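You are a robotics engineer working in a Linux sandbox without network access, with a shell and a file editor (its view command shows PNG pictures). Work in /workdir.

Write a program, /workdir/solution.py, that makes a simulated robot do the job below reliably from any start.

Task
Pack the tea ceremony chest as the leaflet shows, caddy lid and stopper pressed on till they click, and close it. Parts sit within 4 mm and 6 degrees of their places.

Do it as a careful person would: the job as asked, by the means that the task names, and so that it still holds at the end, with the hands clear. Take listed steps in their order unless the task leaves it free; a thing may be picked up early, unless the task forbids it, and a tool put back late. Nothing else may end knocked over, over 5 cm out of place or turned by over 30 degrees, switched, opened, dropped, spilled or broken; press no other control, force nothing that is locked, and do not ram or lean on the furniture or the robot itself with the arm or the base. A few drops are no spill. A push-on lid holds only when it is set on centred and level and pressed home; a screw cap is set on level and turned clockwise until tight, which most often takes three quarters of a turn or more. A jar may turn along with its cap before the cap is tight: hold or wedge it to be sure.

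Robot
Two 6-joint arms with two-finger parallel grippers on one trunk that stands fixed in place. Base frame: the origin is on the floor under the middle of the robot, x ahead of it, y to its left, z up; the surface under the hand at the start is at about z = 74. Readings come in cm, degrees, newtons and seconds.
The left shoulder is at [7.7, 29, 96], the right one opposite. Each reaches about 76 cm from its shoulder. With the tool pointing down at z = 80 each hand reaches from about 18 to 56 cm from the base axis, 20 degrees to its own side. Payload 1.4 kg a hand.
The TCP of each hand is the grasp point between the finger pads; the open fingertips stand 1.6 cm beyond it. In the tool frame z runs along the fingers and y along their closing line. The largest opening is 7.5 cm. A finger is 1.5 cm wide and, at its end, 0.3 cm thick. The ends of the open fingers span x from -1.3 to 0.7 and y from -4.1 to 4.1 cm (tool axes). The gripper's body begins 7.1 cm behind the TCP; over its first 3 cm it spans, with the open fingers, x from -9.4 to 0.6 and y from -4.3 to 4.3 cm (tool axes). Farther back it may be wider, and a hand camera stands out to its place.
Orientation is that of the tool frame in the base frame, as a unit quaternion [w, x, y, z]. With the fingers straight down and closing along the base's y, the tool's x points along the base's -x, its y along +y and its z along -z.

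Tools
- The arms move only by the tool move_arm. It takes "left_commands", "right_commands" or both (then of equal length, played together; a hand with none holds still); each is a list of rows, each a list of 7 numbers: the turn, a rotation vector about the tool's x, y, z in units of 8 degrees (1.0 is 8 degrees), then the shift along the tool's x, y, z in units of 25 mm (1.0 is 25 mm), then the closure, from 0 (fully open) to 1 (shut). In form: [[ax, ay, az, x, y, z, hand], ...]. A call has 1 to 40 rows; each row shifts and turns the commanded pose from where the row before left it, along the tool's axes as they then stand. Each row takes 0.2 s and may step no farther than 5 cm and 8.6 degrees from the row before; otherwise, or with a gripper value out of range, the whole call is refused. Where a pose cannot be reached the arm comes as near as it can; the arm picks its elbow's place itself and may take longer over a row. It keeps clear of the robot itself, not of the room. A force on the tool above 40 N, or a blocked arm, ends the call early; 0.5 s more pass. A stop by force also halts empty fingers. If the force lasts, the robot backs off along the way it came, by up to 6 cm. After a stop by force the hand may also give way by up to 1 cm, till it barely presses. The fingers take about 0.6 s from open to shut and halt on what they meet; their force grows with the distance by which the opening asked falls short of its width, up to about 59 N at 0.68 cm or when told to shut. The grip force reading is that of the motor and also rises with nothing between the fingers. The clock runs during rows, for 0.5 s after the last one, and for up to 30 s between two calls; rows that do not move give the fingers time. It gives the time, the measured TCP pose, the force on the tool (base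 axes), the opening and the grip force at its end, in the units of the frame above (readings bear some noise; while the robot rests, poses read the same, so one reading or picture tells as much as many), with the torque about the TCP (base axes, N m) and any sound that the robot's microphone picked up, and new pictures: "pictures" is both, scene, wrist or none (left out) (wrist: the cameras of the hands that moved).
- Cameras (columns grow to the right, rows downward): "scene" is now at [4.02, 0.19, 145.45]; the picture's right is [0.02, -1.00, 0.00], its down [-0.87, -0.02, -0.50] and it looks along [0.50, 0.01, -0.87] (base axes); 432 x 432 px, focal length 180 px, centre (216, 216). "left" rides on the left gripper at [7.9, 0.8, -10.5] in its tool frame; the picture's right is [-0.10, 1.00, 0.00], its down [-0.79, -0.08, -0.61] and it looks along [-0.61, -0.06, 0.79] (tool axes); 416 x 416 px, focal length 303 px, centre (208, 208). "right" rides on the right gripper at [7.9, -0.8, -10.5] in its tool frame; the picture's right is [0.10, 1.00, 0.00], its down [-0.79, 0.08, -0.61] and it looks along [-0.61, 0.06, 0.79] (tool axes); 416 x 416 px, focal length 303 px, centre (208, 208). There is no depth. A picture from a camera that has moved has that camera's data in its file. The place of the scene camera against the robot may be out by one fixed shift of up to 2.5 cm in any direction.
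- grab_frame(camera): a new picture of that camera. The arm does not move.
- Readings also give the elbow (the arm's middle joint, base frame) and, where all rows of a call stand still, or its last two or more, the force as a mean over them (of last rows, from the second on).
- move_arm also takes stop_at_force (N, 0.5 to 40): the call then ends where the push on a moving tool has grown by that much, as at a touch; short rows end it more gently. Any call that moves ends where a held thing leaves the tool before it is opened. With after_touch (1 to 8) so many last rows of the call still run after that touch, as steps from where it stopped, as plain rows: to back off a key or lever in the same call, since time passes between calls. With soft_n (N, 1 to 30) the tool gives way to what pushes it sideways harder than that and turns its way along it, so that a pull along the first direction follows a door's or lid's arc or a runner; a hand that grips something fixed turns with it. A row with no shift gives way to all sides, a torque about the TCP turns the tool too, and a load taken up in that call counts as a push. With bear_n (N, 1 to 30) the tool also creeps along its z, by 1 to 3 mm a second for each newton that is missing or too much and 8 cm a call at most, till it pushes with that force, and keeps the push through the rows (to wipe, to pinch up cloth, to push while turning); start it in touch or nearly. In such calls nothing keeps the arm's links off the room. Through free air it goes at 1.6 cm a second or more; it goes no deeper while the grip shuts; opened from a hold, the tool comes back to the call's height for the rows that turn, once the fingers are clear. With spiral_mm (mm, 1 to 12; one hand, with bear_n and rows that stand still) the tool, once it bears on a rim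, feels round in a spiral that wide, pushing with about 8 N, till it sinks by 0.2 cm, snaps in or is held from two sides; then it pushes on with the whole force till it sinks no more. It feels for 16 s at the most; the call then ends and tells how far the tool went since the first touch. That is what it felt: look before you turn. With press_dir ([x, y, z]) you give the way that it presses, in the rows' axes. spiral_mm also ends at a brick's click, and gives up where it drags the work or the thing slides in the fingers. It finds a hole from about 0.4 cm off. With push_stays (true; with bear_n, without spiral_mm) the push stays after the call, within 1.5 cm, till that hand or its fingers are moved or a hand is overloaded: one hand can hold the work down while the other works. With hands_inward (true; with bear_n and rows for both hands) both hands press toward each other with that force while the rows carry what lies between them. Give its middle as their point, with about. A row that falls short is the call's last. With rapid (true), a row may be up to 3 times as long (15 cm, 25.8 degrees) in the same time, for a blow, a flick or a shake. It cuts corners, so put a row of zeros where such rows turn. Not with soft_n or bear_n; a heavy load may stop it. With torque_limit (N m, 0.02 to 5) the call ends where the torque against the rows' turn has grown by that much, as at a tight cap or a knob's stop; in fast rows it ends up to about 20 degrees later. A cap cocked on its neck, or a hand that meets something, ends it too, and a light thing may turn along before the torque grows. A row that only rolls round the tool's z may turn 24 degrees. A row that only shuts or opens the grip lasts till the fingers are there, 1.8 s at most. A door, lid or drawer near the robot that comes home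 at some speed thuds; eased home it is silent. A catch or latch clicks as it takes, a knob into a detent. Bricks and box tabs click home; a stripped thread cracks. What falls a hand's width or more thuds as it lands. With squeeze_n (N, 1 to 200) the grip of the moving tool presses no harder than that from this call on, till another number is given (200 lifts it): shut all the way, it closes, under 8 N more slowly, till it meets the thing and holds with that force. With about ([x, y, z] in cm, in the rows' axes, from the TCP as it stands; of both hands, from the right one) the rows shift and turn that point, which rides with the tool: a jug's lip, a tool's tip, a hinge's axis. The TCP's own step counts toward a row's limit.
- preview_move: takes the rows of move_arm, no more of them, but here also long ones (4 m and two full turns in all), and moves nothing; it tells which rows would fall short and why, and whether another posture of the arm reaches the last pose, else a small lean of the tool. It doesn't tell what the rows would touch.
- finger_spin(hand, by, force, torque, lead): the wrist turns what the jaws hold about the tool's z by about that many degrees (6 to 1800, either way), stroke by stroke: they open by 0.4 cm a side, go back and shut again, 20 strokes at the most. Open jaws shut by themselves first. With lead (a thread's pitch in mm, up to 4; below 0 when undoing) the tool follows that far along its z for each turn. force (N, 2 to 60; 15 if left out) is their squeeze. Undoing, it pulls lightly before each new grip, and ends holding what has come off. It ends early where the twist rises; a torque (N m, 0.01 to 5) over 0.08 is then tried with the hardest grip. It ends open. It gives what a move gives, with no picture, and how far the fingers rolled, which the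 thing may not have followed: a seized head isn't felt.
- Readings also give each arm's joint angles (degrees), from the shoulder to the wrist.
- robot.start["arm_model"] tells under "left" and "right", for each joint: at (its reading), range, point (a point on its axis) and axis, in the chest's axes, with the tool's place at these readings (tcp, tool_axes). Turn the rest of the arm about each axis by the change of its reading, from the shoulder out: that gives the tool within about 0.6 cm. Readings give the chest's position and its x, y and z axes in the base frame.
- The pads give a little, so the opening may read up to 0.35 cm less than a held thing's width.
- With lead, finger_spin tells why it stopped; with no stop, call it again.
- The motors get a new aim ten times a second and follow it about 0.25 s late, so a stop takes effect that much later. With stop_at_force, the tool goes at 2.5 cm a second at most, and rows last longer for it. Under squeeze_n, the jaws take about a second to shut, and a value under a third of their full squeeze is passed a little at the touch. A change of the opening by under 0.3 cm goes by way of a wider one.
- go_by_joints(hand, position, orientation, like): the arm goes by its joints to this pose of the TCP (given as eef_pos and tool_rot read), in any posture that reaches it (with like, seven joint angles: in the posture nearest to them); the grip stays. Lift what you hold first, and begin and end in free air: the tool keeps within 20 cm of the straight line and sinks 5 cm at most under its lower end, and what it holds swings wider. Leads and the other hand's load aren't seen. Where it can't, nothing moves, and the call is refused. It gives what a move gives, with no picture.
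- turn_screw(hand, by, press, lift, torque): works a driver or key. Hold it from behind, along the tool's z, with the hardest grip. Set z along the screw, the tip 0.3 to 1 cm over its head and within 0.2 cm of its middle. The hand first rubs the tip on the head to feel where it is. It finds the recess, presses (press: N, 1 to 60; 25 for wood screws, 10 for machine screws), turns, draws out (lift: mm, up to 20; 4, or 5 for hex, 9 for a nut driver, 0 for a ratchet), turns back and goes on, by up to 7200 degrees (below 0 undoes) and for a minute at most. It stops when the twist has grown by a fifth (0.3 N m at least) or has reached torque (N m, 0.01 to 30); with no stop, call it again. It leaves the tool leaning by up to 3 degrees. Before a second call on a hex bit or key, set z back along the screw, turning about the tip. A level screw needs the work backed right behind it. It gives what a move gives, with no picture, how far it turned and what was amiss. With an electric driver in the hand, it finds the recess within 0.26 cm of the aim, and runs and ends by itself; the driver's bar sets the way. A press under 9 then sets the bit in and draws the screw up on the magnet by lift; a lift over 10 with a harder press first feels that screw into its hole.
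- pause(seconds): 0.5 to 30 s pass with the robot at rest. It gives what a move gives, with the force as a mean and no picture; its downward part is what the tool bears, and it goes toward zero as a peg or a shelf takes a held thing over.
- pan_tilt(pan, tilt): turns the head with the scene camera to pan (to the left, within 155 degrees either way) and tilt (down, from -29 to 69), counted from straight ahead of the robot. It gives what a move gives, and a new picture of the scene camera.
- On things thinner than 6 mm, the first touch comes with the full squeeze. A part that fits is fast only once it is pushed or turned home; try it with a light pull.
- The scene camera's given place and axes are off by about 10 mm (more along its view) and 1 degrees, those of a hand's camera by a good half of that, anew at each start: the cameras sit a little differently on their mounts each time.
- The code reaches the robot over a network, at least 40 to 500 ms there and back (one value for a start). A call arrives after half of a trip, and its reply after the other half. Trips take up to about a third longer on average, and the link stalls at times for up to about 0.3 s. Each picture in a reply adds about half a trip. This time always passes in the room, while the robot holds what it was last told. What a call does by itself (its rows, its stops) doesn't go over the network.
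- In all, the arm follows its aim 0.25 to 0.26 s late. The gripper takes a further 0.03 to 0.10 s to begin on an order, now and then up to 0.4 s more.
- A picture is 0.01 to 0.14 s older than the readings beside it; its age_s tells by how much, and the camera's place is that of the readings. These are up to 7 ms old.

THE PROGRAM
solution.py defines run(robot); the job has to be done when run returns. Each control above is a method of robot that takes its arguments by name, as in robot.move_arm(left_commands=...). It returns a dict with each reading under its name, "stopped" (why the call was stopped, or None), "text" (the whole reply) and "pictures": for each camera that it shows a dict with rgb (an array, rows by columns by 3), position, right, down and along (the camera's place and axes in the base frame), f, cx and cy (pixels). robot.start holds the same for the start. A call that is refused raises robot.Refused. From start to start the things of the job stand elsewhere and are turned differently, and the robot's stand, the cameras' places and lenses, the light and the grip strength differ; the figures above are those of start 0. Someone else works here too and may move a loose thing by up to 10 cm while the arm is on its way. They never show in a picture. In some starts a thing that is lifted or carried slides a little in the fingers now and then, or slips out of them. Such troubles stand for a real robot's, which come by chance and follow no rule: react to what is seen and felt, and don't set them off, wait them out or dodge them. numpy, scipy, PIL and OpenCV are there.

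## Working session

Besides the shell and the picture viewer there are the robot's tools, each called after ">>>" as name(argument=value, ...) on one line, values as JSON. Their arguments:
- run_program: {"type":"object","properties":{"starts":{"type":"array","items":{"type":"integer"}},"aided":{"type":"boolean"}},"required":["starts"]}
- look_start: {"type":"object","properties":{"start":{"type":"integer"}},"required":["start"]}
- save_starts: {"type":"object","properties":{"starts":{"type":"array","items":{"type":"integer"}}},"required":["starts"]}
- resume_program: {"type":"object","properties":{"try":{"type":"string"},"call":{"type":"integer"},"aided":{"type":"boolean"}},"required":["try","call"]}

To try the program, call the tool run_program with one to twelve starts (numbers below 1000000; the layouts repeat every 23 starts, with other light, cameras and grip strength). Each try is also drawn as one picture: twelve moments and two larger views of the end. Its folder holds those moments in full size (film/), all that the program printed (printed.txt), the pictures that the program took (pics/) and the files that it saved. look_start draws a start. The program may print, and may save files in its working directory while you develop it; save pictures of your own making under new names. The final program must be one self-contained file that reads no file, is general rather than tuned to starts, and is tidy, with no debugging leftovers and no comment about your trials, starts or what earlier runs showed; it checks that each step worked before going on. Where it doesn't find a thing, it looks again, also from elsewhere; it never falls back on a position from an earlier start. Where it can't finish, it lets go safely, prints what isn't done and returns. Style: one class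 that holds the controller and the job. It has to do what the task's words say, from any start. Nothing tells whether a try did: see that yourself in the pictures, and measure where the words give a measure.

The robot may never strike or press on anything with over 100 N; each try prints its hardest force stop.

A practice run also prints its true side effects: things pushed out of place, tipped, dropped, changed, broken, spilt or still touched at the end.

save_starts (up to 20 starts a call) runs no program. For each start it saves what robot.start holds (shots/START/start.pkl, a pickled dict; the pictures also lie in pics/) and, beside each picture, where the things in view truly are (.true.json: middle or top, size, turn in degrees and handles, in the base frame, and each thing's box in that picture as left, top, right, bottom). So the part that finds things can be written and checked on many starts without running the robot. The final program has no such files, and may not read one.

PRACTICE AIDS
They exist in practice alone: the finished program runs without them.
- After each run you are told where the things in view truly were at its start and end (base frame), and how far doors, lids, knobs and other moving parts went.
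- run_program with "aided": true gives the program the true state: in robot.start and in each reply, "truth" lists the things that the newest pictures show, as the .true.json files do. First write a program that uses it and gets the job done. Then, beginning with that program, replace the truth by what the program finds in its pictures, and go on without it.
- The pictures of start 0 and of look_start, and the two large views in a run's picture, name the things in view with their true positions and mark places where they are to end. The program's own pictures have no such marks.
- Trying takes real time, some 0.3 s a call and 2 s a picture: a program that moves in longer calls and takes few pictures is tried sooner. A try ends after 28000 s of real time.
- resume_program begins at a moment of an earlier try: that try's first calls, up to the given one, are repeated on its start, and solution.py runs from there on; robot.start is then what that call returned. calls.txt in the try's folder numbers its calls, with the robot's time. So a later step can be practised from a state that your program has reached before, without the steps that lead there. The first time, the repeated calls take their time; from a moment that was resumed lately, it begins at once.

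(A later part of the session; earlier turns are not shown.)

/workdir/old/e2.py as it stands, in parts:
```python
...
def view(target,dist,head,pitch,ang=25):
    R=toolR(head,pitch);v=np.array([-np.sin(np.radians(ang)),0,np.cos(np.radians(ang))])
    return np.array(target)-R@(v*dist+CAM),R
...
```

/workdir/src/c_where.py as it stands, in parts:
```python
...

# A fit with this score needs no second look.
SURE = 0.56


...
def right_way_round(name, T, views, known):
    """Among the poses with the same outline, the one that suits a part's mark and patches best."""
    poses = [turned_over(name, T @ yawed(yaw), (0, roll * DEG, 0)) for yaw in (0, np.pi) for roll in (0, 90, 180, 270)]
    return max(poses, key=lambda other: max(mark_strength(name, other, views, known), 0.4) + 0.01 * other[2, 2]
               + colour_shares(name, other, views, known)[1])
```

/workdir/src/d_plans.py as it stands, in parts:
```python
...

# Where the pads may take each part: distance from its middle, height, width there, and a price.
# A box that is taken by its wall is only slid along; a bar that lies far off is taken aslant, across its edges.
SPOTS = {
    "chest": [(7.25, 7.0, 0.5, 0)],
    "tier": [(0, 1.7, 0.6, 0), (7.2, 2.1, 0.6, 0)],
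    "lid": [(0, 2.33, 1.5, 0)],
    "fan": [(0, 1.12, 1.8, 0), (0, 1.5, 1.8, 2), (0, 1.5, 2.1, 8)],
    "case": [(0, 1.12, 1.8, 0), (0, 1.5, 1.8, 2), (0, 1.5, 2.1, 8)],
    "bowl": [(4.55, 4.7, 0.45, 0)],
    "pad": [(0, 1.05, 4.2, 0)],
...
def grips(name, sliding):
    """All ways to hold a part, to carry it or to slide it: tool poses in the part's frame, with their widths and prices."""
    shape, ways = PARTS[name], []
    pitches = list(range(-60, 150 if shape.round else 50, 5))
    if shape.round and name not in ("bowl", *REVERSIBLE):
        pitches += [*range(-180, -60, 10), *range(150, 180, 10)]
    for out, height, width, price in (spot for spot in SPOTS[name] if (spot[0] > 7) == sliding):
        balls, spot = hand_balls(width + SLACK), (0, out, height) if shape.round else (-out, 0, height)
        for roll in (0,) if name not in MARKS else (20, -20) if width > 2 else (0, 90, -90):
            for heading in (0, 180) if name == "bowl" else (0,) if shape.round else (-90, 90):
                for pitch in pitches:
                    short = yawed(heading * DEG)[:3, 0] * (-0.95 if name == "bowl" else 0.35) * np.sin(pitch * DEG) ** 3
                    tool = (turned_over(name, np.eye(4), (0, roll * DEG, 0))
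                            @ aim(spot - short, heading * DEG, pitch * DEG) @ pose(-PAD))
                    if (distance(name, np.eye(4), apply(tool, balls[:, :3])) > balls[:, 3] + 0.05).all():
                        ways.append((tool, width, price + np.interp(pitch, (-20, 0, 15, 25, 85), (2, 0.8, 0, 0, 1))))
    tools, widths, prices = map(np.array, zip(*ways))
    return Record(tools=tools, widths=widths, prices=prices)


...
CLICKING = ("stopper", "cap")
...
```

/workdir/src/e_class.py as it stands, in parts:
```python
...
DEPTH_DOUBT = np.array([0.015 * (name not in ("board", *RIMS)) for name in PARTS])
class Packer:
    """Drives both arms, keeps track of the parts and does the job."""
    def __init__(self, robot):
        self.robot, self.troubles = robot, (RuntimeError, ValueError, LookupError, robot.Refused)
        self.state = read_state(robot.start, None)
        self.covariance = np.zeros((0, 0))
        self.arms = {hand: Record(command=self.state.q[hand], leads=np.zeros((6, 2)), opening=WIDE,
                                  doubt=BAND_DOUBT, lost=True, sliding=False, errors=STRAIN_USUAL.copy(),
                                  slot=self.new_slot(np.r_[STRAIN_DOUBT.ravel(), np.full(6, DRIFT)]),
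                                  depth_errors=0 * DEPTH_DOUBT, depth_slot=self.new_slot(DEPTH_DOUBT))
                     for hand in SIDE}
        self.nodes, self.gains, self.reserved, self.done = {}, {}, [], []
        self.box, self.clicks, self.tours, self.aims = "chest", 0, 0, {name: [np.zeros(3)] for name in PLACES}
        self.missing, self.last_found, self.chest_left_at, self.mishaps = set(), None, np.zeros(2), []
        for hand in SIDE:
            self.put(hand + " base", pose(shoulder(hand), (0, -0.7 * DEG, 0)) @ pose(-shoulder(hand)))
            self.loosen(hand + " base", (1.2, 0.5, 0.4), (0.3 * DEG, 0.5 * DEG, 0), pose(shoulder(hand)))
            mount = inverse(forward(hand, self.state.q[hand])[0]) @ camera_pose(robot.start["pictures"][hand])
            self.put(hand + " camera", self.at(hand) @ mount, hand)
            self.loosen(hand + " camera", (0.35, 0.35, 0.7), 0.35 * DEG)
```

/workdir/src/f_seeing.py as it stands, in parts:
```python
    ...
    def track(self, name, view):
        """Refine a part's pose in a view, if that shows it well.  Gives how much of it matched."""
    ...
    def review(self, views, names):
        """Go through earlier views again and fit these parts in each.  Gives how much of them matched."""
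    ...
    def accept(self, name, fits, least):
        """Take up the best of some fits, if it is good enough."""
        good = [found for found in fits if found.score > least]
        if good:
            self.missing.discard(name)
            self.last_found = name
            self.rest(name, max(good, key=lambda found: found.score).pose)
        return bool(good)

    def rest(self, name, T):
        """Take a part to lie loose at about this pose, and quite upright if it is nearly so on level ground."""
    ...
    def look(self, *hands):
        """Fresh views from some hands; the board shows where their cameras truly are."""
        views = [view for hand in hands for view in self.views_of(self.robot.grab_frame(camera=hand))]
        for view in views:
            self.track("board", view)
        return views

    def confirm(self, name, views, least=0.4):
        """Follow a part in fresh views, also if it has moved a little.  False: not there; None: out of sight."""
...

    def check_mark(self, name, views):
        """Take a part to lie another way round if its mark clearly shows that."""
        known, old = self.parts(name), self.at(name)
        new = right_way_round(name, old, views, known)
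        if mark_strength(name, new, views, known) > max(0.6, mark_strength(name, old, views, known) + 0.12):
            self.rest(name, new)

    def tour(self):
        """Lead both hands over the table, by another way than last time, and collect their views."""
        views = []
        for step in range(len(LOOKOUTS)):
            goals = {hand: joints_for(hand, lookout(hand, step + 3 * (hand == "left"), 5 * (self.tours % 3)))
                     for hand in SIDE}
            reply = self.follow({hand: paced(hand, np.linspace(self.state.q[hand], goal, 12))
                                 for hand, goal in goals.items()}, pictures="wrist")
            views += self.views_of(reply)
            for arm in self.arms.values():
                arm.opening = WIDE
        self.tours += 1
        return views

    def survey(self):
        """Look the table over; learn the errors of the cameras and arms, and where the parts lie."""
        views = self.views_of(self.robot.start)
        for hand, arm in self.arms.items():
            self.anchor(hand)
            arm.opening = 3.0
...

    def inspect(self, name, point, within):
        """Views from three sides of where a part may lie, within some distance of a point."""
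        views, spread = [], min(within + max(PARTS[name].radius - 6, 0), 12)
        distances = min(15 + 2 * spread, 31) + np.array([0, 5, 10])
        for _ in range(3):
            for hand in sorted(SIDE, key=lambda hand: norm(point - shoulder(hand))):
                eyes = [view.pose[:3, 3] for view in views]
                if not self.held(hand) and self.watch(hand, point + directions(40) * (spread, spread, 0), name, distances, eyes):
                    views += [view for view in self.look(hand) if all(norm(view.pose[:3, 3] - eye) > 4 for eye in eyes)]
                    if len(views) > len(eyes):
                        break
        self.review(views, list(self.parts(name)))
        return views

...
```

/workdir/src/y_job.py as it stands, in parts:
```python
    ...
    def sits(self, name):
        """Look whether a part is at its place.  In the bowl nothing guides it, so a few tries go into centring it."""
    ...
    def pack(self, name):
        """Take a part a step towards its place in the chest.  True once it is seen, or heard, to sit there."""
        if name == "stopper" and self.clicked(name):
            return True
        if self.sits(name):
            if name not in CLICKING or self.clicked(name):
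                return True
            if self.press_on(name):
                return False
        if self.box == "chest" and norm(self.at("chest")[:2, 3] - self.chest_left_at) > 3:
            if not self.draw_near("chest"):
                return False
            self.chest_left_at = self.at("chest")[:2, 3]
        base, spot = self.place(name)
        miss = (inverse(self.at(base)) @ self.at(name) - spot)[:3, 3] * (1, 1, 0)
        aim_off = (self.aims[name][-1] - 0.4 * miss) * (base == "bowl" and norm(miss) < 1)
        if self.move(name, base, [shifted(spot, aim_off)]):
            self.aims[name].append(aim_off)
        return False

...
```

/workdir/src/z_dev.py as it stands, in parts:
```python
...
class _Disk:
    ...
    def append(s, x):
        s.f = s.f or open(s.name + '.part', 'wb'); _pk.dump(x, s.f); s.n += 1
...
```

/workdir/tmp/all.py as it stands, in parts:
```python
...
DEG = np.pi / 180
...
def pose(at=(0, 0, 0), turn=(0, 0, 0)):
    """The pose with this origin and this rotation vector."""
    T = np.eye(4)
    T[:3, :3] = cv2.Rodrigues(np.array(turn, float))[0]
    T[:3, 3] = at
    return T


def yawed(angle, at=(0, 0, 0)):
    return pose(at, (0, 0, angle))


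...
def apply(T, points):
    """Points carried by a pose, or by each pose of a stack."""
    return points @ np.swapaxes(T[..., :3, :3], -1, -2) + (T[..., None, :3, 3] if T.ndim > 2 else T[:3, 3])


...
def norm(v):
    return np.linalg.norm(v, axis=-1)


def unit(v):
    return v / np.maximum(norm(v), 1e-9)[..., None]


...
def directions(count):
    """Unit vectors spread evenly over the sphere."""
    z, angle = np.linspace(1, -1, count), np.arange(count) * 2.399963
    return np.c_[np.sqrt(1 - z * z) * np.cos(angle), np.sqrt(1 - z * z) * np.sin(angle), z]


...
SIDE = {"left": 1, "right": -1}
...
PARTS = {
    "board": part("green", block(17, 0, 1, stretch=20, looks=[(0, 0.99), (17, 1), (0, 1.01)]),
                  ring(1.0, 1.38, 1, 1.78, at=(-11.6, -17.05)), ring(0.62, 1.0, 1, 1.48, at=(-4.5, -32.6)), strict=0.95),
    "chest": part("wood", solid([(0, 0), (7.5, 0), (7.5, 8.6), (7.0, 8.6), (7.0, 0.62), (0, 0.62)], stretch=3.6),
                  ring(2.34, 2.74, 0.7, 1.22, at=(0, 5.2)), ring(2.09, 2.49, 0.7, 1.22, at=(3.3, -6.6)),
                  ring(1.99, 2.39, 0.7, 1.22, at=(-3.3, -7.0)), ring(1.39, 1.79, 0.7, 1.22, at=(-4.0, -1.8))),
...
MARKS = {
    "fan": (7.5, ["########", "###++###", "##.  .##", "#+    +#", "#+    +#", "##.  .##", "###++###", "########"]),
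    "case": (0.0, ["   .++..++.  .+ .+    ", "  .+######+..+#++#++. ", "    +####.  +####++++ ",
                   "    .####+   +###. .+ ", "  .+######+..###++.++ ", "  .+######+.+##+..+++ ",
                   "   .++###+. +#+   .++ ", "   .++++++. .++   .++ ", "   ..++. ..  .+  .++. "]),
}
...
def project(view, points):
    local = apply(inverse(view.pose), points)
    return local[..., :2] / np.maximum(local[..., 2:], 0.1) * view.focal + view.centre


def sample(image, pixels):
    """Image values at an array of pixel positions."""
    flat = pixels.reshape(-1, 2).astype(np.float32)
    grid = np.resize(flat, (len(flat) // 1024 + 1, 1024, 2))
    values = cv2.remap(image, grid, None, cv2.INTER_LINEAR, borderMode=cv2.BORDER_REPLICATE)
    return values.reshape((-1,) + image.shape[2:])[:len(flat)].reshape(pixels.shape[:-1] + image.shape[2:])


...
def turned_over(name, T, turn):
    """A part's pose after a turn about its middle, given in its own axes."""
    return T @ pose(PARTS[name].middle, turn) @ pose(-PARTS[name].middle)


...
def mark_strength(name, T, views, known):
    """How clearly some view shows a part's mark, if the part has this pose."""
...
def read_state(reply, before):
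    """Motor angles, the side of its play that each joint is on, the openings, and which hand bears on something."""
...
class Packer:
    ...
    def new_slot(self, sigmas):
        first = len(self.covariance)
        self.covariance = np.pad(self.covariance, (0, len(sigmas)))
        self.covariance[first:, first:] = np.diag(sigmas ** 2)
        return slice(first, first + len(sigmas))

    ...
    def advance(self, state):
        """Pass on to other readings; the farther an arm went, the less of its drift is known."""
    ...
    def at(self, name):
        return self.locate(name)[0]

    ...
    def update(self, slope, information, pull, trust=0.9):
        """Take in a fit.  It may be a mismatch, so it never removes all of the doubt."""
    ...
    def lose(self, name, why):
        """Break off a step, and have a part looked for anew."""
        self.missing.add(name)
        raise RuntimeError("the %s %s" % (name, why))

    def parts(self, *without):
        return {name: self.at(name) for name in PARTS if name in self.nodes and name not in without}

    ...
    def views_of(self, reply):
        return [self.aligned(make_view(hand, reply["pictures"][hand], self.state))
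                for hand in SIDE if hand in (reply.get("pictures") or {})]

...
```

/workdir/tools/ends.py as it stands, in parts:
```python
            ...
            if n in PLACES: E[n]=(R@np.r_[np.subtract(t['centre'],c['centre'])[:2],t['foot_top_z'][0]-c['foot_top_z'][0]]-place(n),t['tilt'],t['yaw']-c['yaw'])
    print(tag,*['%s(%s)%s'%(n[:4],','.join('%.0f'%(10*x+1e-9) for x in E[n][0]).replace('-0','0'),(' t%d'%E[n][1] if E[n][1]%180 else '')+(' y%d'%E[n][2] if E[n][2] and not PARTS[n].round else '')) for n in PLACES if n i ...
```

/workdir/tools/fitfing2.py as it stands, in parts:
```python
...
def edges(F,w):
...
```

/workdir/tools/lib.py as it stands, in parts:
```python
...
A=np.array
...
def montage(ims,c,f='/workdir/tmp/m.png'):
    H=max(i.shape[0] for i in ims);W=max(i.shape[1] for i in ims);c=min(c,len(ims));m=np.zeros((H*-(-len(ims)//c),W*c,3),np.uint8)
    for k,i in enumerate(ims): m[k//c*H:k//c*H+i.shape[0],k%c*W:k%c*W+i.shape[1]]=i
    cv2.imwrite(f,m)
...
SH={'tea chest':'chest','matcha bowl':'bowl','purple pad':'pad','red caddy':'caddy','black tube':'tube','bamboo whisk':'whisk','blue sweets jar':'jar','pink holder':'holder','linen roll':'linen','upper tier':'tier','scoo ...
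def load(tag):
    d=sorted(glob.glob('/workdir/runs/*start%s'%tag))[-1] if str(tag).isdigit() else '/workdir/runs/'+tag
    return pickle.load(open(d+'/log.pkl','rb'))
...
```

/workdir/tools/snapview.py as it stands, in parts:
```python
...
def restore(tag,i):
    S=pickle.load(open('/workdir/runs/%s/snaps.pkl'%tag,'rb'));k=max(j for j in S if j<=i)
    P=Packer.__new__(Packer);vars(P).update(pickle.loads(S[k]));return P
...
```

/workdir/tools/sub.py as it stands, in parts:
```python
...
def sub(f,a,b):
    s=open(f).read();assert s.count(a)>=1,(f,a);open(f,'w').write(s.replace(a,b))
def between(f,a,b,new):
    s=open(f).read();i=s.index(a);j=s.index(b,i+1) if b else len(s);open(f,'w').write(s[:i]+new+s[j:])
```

View /workdir/tmp/m.png

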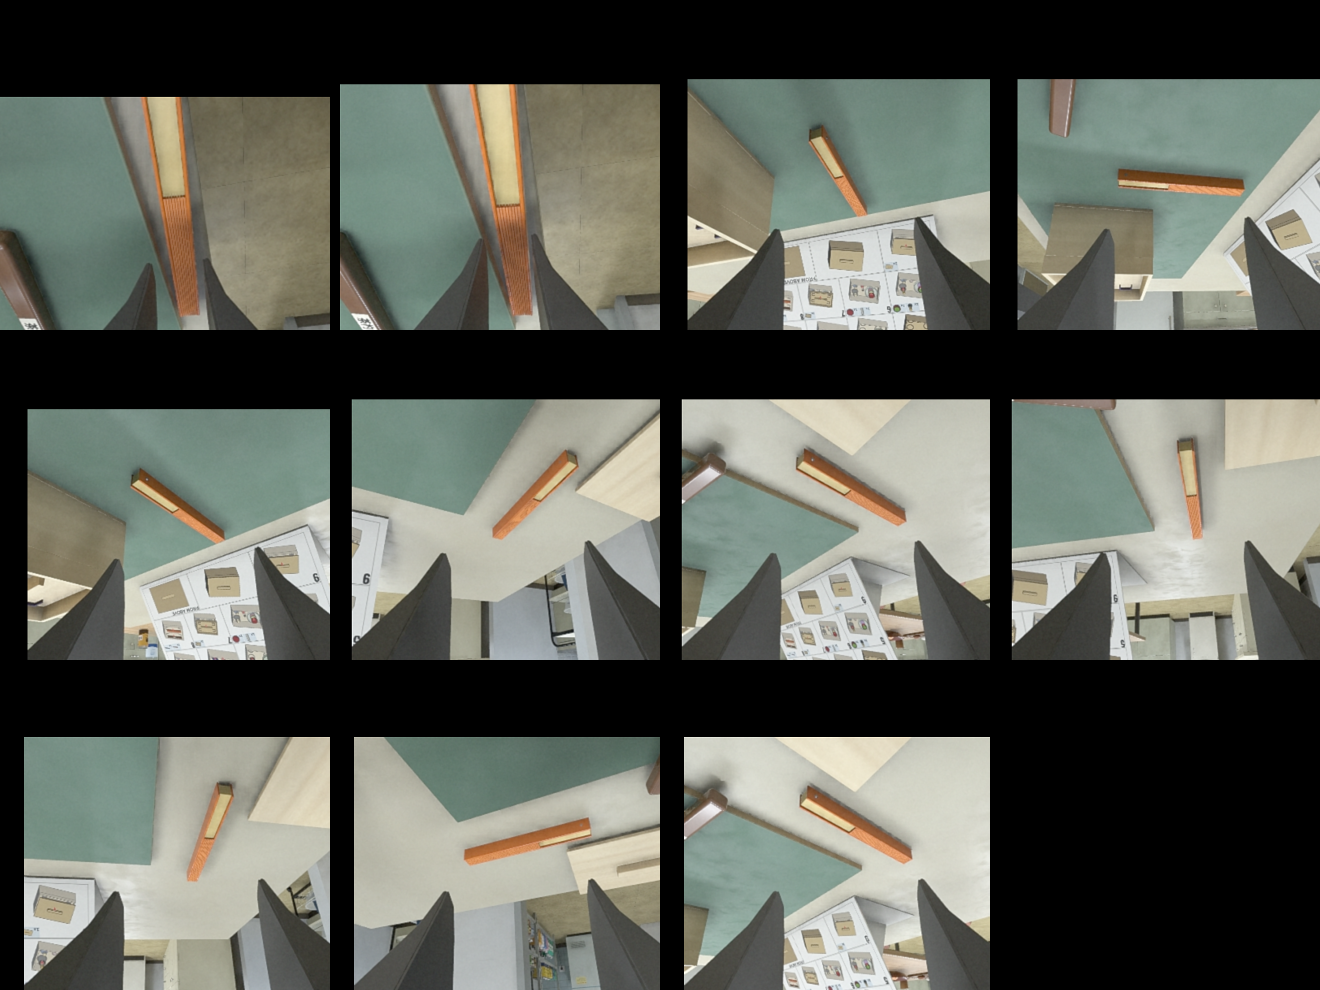

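```bash
cd /workdir/tools; rm -f ../tmp/m.png; python - <<'E'
from lib import *
from snapview import *
ims=[]
for tag in ('030_start48','033_start71'):
    l=load(tag);N=open('/workdir/runs/%s/notes.txt'%tag).read().split('\n')
    i=[int(x.split()[0]) for x in N if 'SITS fan True' in x][-1];p=[int(x.split()[0]) for x in N if 'pick fan' in x][-1]
    for j in (p,p+3,i-1,i):
        (h,pic),=l[j][2]['pictures'].items();ims.append(cv2.resize(pic['rgb'][:,:,::-1],(330,330),interpolation=cv2.INTER_AREA))
montage(ims,4)
P=restore(tag,528);T=P.at('fan');print(T)
for i in (522,525,528):
    P.advance(read_state(l[i-1][2],P.state));v,=P.views_of(l[i][2]);print(i,v.pose[:3,3],unit(v.pose[:3,3]-T[:3,3])@T[:3,:3],[round(float(mark_strength('fan',turned_over('fan',T,(0,r*DEG,0)),[v],P.parts('fan'))),2) for r in (0,90,180,270)])
E
```

```text
[[ 0.01 -1.   -0.01 55.39]
 [ 0.85  0.01  0.53 43.38]
 [-0.53 -0.01  0.85 75.74]
 [ 0.    0.    0.    1.  ]]
522 [33.8  30.15 94.78] [-0.68  0.67  0.29] [0.0, 0.0, 0.0, 0.0]
525 [37.64 62.22 94.8 ] [0.17 0.55 0.82] [0.29, 0.0, 0.0, 0.0]
528 [29.67 47.04 94.69] [-0.23  0.79  0.57] [0.07, 0.0, 0.0, 0.0]
```

View /workdir/tmp/m.png

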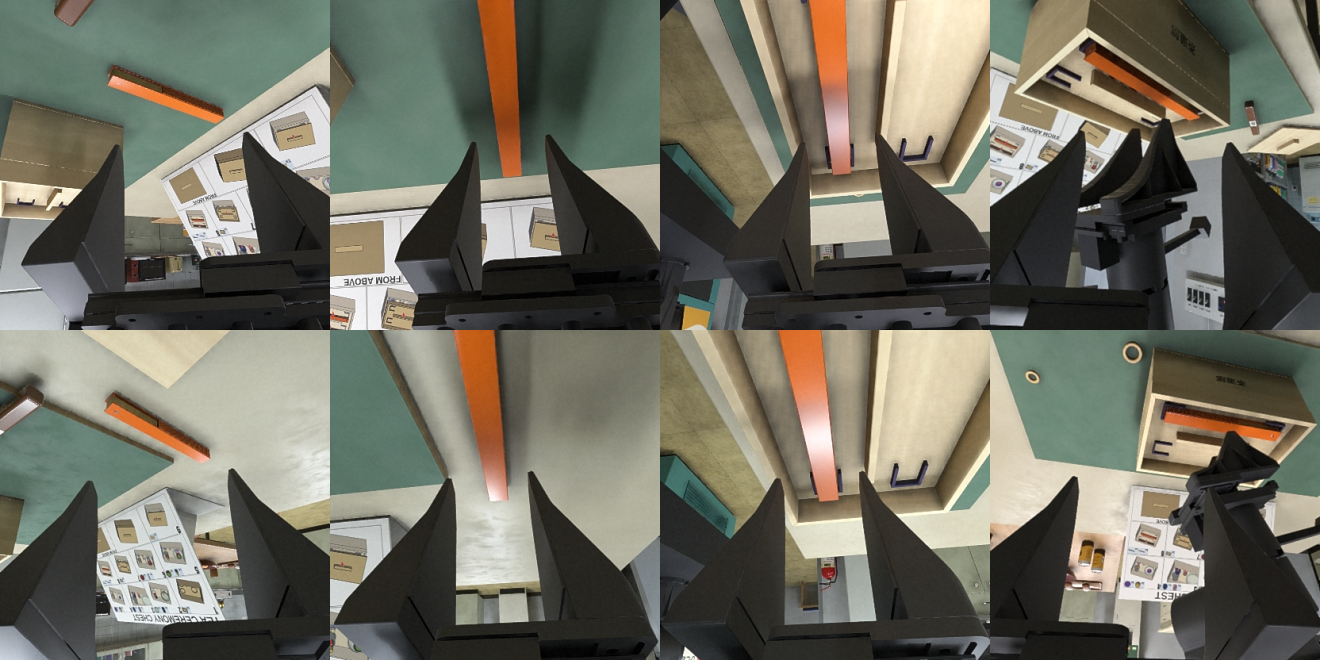

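```bash
cd /workdir/tools; sed -i "s/if E\[n\]\[1\]%180 else/if E[n][1]%(180 if n in REVERSIBLE else 360) else/" ends.py; grep "SITS.* True" ../runs/03[0-3]*/notes.txt | grep -E "TRUE.* t(1[0-9][0-9]|[1-9][0-9]|[5-9])( |$)|(fan|case).*TRUE.* y-?([0-9][0-9]+|[4-9])" | cut -c9-140
cd ../src; PYTHONPATH=../tools python - <<'E'
from sub import *
sub('d_plans.py','''    for out, height, width, price in (spot for spot in SPOTS[name] if (spot[0] > 7) == sliding):''','''    for out, height, width, price, *rolls in (spot for spot in SPOTS[name] if (spot[0] > 7) == sliding):''')
sub('d_plans.py',"for roll in (0,) if name not in MARKS else (20, -20) if width > 2 else (0, 90, -90):","for roll in rolls or [0]:")
sub('d_plans.py','''# Where the pads may take each part: distance from its middle, height, width there, and a price.
# A box that is taken by its wall is only slid along; a bar that lies far off is taken aslant, across its edges.
''','''# Where the pads may take each part: distance from its middle, height, width there, a price, and for a bar
# the angles round its length.  A bar that lies far off is taken aslant; a box held by its wall is only slid along.
BAR_SPOTS = [(0, 1.12, 1.8, 0), (0, 1.5, 1.8, 2), (0, 1.6, 1.7, 1, 90, 180, 270), (0, 1.5, 2.1, 8, 20, -20)]
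''')
sub('d_plans.py','''    "fan": [(0, 1.12, 1.8, 0), (0, 1.5, 1.8, 2), (0, 1.5, 2.1, 8)],
    "case": [(0, 1.12, 1.8, 0), (0, 1.5, 1.8, 2), (0, 1.5, 2.1, 8)],
''','''    "fan": BAR_SPOTS,
    "case": BAR_SPOTS,
''')
between('f_seeing.py','    def check_mark(self','    def tour(self','''    def check_mark(self, name, views):
        """Take a bar to lie another way round if its mark clearly shows that.  Gives how well the mark is seen."""
        known, old = self.parts(name), self.at(name)
        new = right_way_round(name, old, views, known)
        before, after = (mark_strength(name, T, views, known) for T in (old, new))
        if after > max(PLAIN_MARK, before + 0.12):
            self.rest(name, new)
        return after

    def read_mark(self, name):
        """Look closely for a bar's mark on each face that may bear it.  If none shows it, it is underneath."""
        rolls = (0, 180) if PARTS[name].patches else (0, 90, 180, 270)
        poses = [turned_over(name, self.at(name), (0, roll * DEG, 0)) for roll in rolls]
        for T in (T for T in poses if T[2, 2] > -0.5):
            point = apply(T, np.array([0, MARKS[name][0], PARTS[name].high[2]]))
            views = self.inspect(name, point, 1, [point + way for way in directions(30) if way @ T[:3, 2] < 0.1])
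            if self.confirm(name, views[-1:]) is False:
                self.lose(name, "is not where it was")
            self.review(views, [name])
            if self.check_mark(name, views) > PLAIN_MARK:
                break
        else:
            self.rest(name, min(poses, key=lambda T: T[2, 2]))
        self.unread.discard(name)

''')
sub('f_seeing.py','''    def inspect(self, name, point, within):
        """Views from three sides of where a part may lie, within some distance of a point."""''','''    def inspect(self, name, point, within, shunned=()):
        """Views of where a part may lie, within some distance of a point: from three sides, but not the shunned ones."""''')
sub('f_seeing.py',"eyes = [view.pose[:3, 3] for view in views]\n","eyes = [*shunned, *(view.pose[:3, 3] for view in views)]\n")
sub('f_seeing.py',"""            self.missing.discard(name)
""","""            self.missing.discard(name)
            self.unread |= {name} & set(MARKS)
""")
sub('e_class.py',"""        self.missing, self.last_found, self.chest_left_at, self.mishaps = set(), None, np.zeros(2), []
""","""        self.missing, self.unread, self.last_found = set(), set(), None
        self.chest_left_at, self.mishaps = np.zeros(2), []
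""")
sub('c_where.py',"""# A fit with this score needs no second look.
SURE = 0.56
""","""# A fit with this score needs no second look, and a mark of this strength is plainly there.
SURE, PLAIN_MARK = 0.56, 0.6
""")
sub('y_job.py',"""        if self.sits(name):
            if name not in CLICKING""","""        if name in self.unread:
            self.read_mark(name)
        if self.sits(name):
            if name not in CLICKING""")
E
cd ../tools; cat > t_mark.py <<'E'
from lib import *
from snapview import *
# strength of the marks in logged views while the bar rests, by distance and facing
def one(tag):
    l=load(tag);S=pickle.load(open('/workdir/runs/%s/snaps.pkl'%tag,'rb'));ks=sorted(S);out=[]
    tr=lambda i,n:next((t for j in range(i,0,-1) for t in l[j][2].get('truth') or [] if SH.get(t['name'])==n),None)
    N=open('/workdir/runs/%s/notes.txt'%tag).read().split('\n')
    for n in MARKS:
        seen=[int(x.split()[0]) for x in N if 'see %s True'%n in x];first=[int(x.split()[0]) for x in N if '== '+n in x][0]
        for i in range(first,seen[-1]+1):
            if l[i][0]!='grab_frame': continue
            k=min(j for j in seen if j>=i);P=Packer.__new__(Packer);vars(P).update(pickle.loads(S[k]))
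            if P.nodes[n].parent in SIDE or tr(i,n)['centre']!=tr(k,n)['centre']: continue
            if not hasattr(P.arms['left'],'depth_slot'):
                for a in P.arms.values(): a.depth_errors,a.depth_slot=0*DEPTH_DOUBT,P.new_slot(DEPTH_DOUBT)
            j=max(j for j in range(i) if 'left_eef_pos' in l[j][2]);P.advance(read_state(l[j][2],P.state));v,=P.views_of(l[i][2]);P.track('board',v);P.track(n,v)
            for r in (0,180):
              for y in (0,180):
                T=turned_over(n,P.at(n)@yawed(y*DEG),(0,r*DEG,0));s=mark_strength(n,T,[v],P.parts(n));d=v.pose[:3,3]-apply(T,A([0,MARKS[n][0],1.6]))
                if s: out.append((n,tr(i,n)['tilt'],r,y,norm(d),unit(d)@T[:3,2],s,tag[-2:],i))
    return out
if __name__=='__main__':
    from multiprocessing import Pool
    R=sum(Pool(2).map(one,sys.argv[1:]),[])
    for n in MARKS:
        for lab,f in (('top',lambda x:x[1]<30 and x[3]==0),('wrong way',lambda x:x[3]==180),('under',lambda x:x[1]>150 and x[3]==0),('side',lambda x:60<x[1]<120 and x[3]==0)):
            r=sorted((x for x in R if x[0]==n and f(x)),key=lambda x:x[6])
            if r: print(n,lab,len(r),np.percentile([x[6] for x in r],[0,10,25,50,90,100]),*['%.2f(%.0f,%.1f,%s:%d)'%(x[6],x[4],x[5],x[7],x[8]) for x in (r[:10] if lab=='top' else r[-4:] if lab!='side' else r)])
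E
python t_mark.py 030_start48 $(cd ../runs; ls -d 033*)
```

```text
030_start43/notes.txt:499 784s  SITS linen True bel [-0.02  0.06 -0.09] t2.3 TRUE [-0.   0.1  0. ] t180
030_start48/notes.txt:578 995s  SITS fan True bel [ 0.01 -0.06 -0.06] t0.5 y-0.4 TRUE [-0.   -0.1  -0.02] t180 y0
032_start66/notes.txt:632 1100s  SITS linen True bel [-0.08  0.15 -0.17] t1.1 TRUE [0.  0.1 0. ] t180
fan top 15 [0.17 0.23 0.32 0.51 0.79 0.81] 0.17(42,0.4,70:595) 0.19(41,0.5,78:702) 0.29(13,1.0,61:657) 0.31(42,0.4,74:727) 0.33(42,0.4,61:699) 0.44(40,0.5,75:649) 0.47(34,0.4,76:620) 0.51(40,0.5,80:529) 0.56(40,0.5,72:755) 0.64(41,0.6,79:678)
fan wrong way 61 [0.   0.01 0.02 0.05 0.15 0.31] 0.24(20,0.4,71:626) 0.25(22,0.6,72:724) 0.26(21,0.6,73:575) 0.31(19,0.5,73:577)
fan under 4 [0.42 0.47 0.55 0.65 0.81 0.86] 0.42(34,0.4,48:578) 0.59(29,0.7,48:546) 0.71(33,0.6,48:543) 0.86(27,0.7,48:540)
fan side 8 [0.61 0.64 0.73 0.76 0.78 0.79] 0.61(28,0.5,71:522) 0.66(32,0.7,71:493) 0.76(27,0.6,71:560) 0.76(28,0.5,71:592) 0.76(28,0.5,71:496) 0.77(27,0.6,71:525) 0.78(32,0.8,71:589) 0.79(32,0.7,71:557)
case top 42 [0.42 0.81 0.84 0.85 0.88 0.89] 0.42(68,0.4,72:755) 0.55(60,0.4,48:578) 0.75(59,0.5,73:607) 0.80(17,0.8,79:681) 0.81(14,0.7,79:683) 0.82(18,0.8,61:728) 0.83(17,0.7,80:532) 0.84(16,0.7,75:681) 0.84(16,0.8,61:704) 0.84(14,0.6,71:665)
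case wrong way 44 [0.28 0.46 0.48 0.49 0.53 0.55] 0.53(14,0.5,76:625) 0.53(17,0.8,78:705) 0.53(16,0.6,76:623) 0.55(17,0.8,82:657)
```

```bash
cd /workdir/tools; rm -f ../tmp/m.png; python - <<'E'
from lib import *
from snapview import *
ims=[]
for tag,k,calls in (('030_start48',549,(540,543,546)),('033_start71',624,(615,618,621))):
    l=load(tag);P=restore(tag,k)
    for i in calls:
        P.advance(read_state(l[i-1][2],P.state));v,=P.views_of(l[i][2]);c=project(v,apply(P.at('fan'),A([0,4,1.])));s=3.3
        ims.append(cv2.warpAffine(v.rgb.clip(0,255).astype(np.uint8)[...,::-1],A([[s,0,200-s*c[0]],[0,s,200-s*c[1]]]),(400,400),flags=cv2.INTER_CUBIC))
montage(ims,3)
E
```

```text
(no output)
```

View /workdir/tmp/m.png

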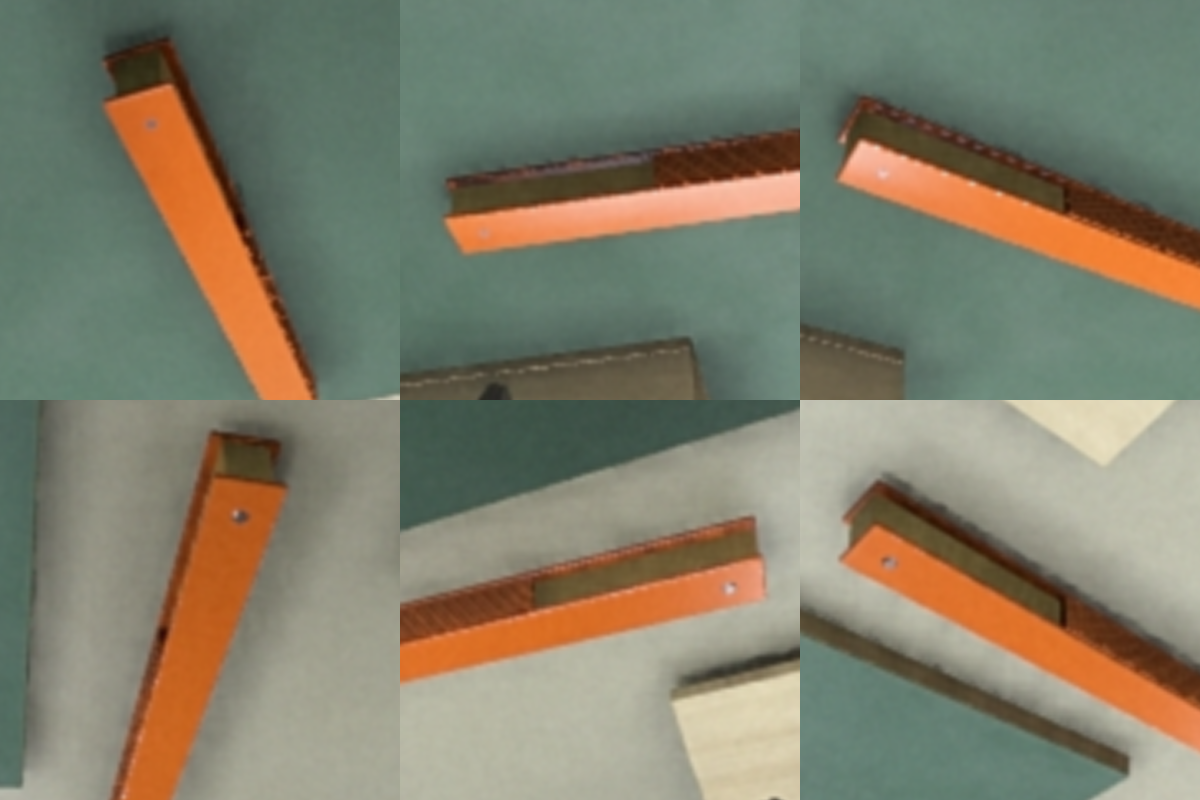

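```bash
cd /workdir/tools; cat > t_rivet.py <<'E'
from lib import *
from snapview import *
def rivet(T,v,known):
    span=.05*np.arange(-13,14);x,y=np.meshgrid(span,span);pts=apply(T,np.dstack([x,y+7.5,1.6+0*x]))
    rgb=sample(v.rgb,project(v,pts));o=rgb[...,0]-rgb[...,2];o=np.float32(1-o/np.median(o))
    b=cv2.GaussianBlur(o,(0,0),3)[7:-7,7:-7];i,j=np.add(np.unravel_index(b.argmax(),b.shape),7);r=np.hypot(x-x[i,j],y-y[i,j])
    ring=np.median(o[(r>.38)&(r<.55)])
    return .25*((o[r<.38]-ring)/(1-ring)).sum(),rgb
def one(tag):
    l=load(tag);S=pickle.load(open('/workdir/runs/%s/snaps.pkl'%tag,'rb'));ks=sorted(S);out=[];n='fan'
    tr=lambda i,n:next((t for j in range(i,-1,-1) for t in l[j][2].get('truth') or [] if SH.get(t['name'])==n),None)
    N=open('/workdir/runs/%s/notes.txt'%tag).read().split('\n')
    seen=[ks[0]]+[int(x.split()[0]) for x in N if 'see %s True'%n in x];first=([int(x.split()[0]) for x in N if '== '+n in x]+[0])[0]
    for i in [*range(1,ks[0]+1),*range(first,seen[-1]+1)]:
        if not l[i][2].get('pictures'): continue
        k=min(j for j in seen if j>=i);P=Packer.__new__(Packer);vars(P).update(pickle.loads(S[k]))
        if P.nodes[n].parent in SIDE or not tr(i,n) or tr(i,n)['centre']!=tr(k,n)['centre']: continue
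        if not hasattr(P.arms['left'],'depth_slot'):
            for a in P.arms.values(): a.depth_errors,a.depth_slot=0*DEPTH_DOUBT,P.new_slot(DEPTH_DOUBT)
        j=max(j for j in range(i+1) if 'left_eef_pos' in l[j][2]);P.advance(read_state(l[j][2],P.state))
        for v in P.views_of(l[i][2]):
            P.track('board',v);P.track(n,v)
            for r in (0,180):
                T=turned_over(n,P.at(n),(0,r*DEG,0));s=mark_strength(n,T,[v],P.parts(n));d=v.pose[:3,3]-apply(T,A([0,MARKS[n][0],1.6]))
                if s>.45: out.append((tag[-2:],i,tr(i,n)['tilt'],r,norm(d),unit(d)@T[:3,2],s,*rivet(T,v,P.parts(n))))
    return out
if __name__=='__main__':
    from multiprocessing import Pool
    R=sum(Pool(2).map(one,sys.argv[1:]),[]);ims=[]
    top=[x for x in R if x[2]<30];print('top',len(top),np.percentile([x[7] for x in top],[0,10,25,50,90,100]))
    for x in [x for x in R if x[2]>=30]+sorted(top,key=lambda x:x[7])[:12]:
        im=cv2.resize(x[8].clip(0,255).astype(np.uint8)[...,::-1],(110,110));im=np.vstack([im,np.zeros((28,110,3),np.uint8)])
        cv2.putText(im,'%s:%d t%d r%d'%x[:4],(0,121),0,.36,(255,255,255));cv2.putText(im,'%.0f %.1f %.1f A%.1f'%x[4:8],(0,134),0,.36,(255,255,255));ims.append(im)
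    montage(ims,10)
E
rm -f ../tmp/m.png; python t_rivet.py 029_start25 030_start48 $(cd ../runs; ls -d 033*)
```

```text
top 54 [ 3.1   5.35  7.99  9.85 11.32 13.32]
```

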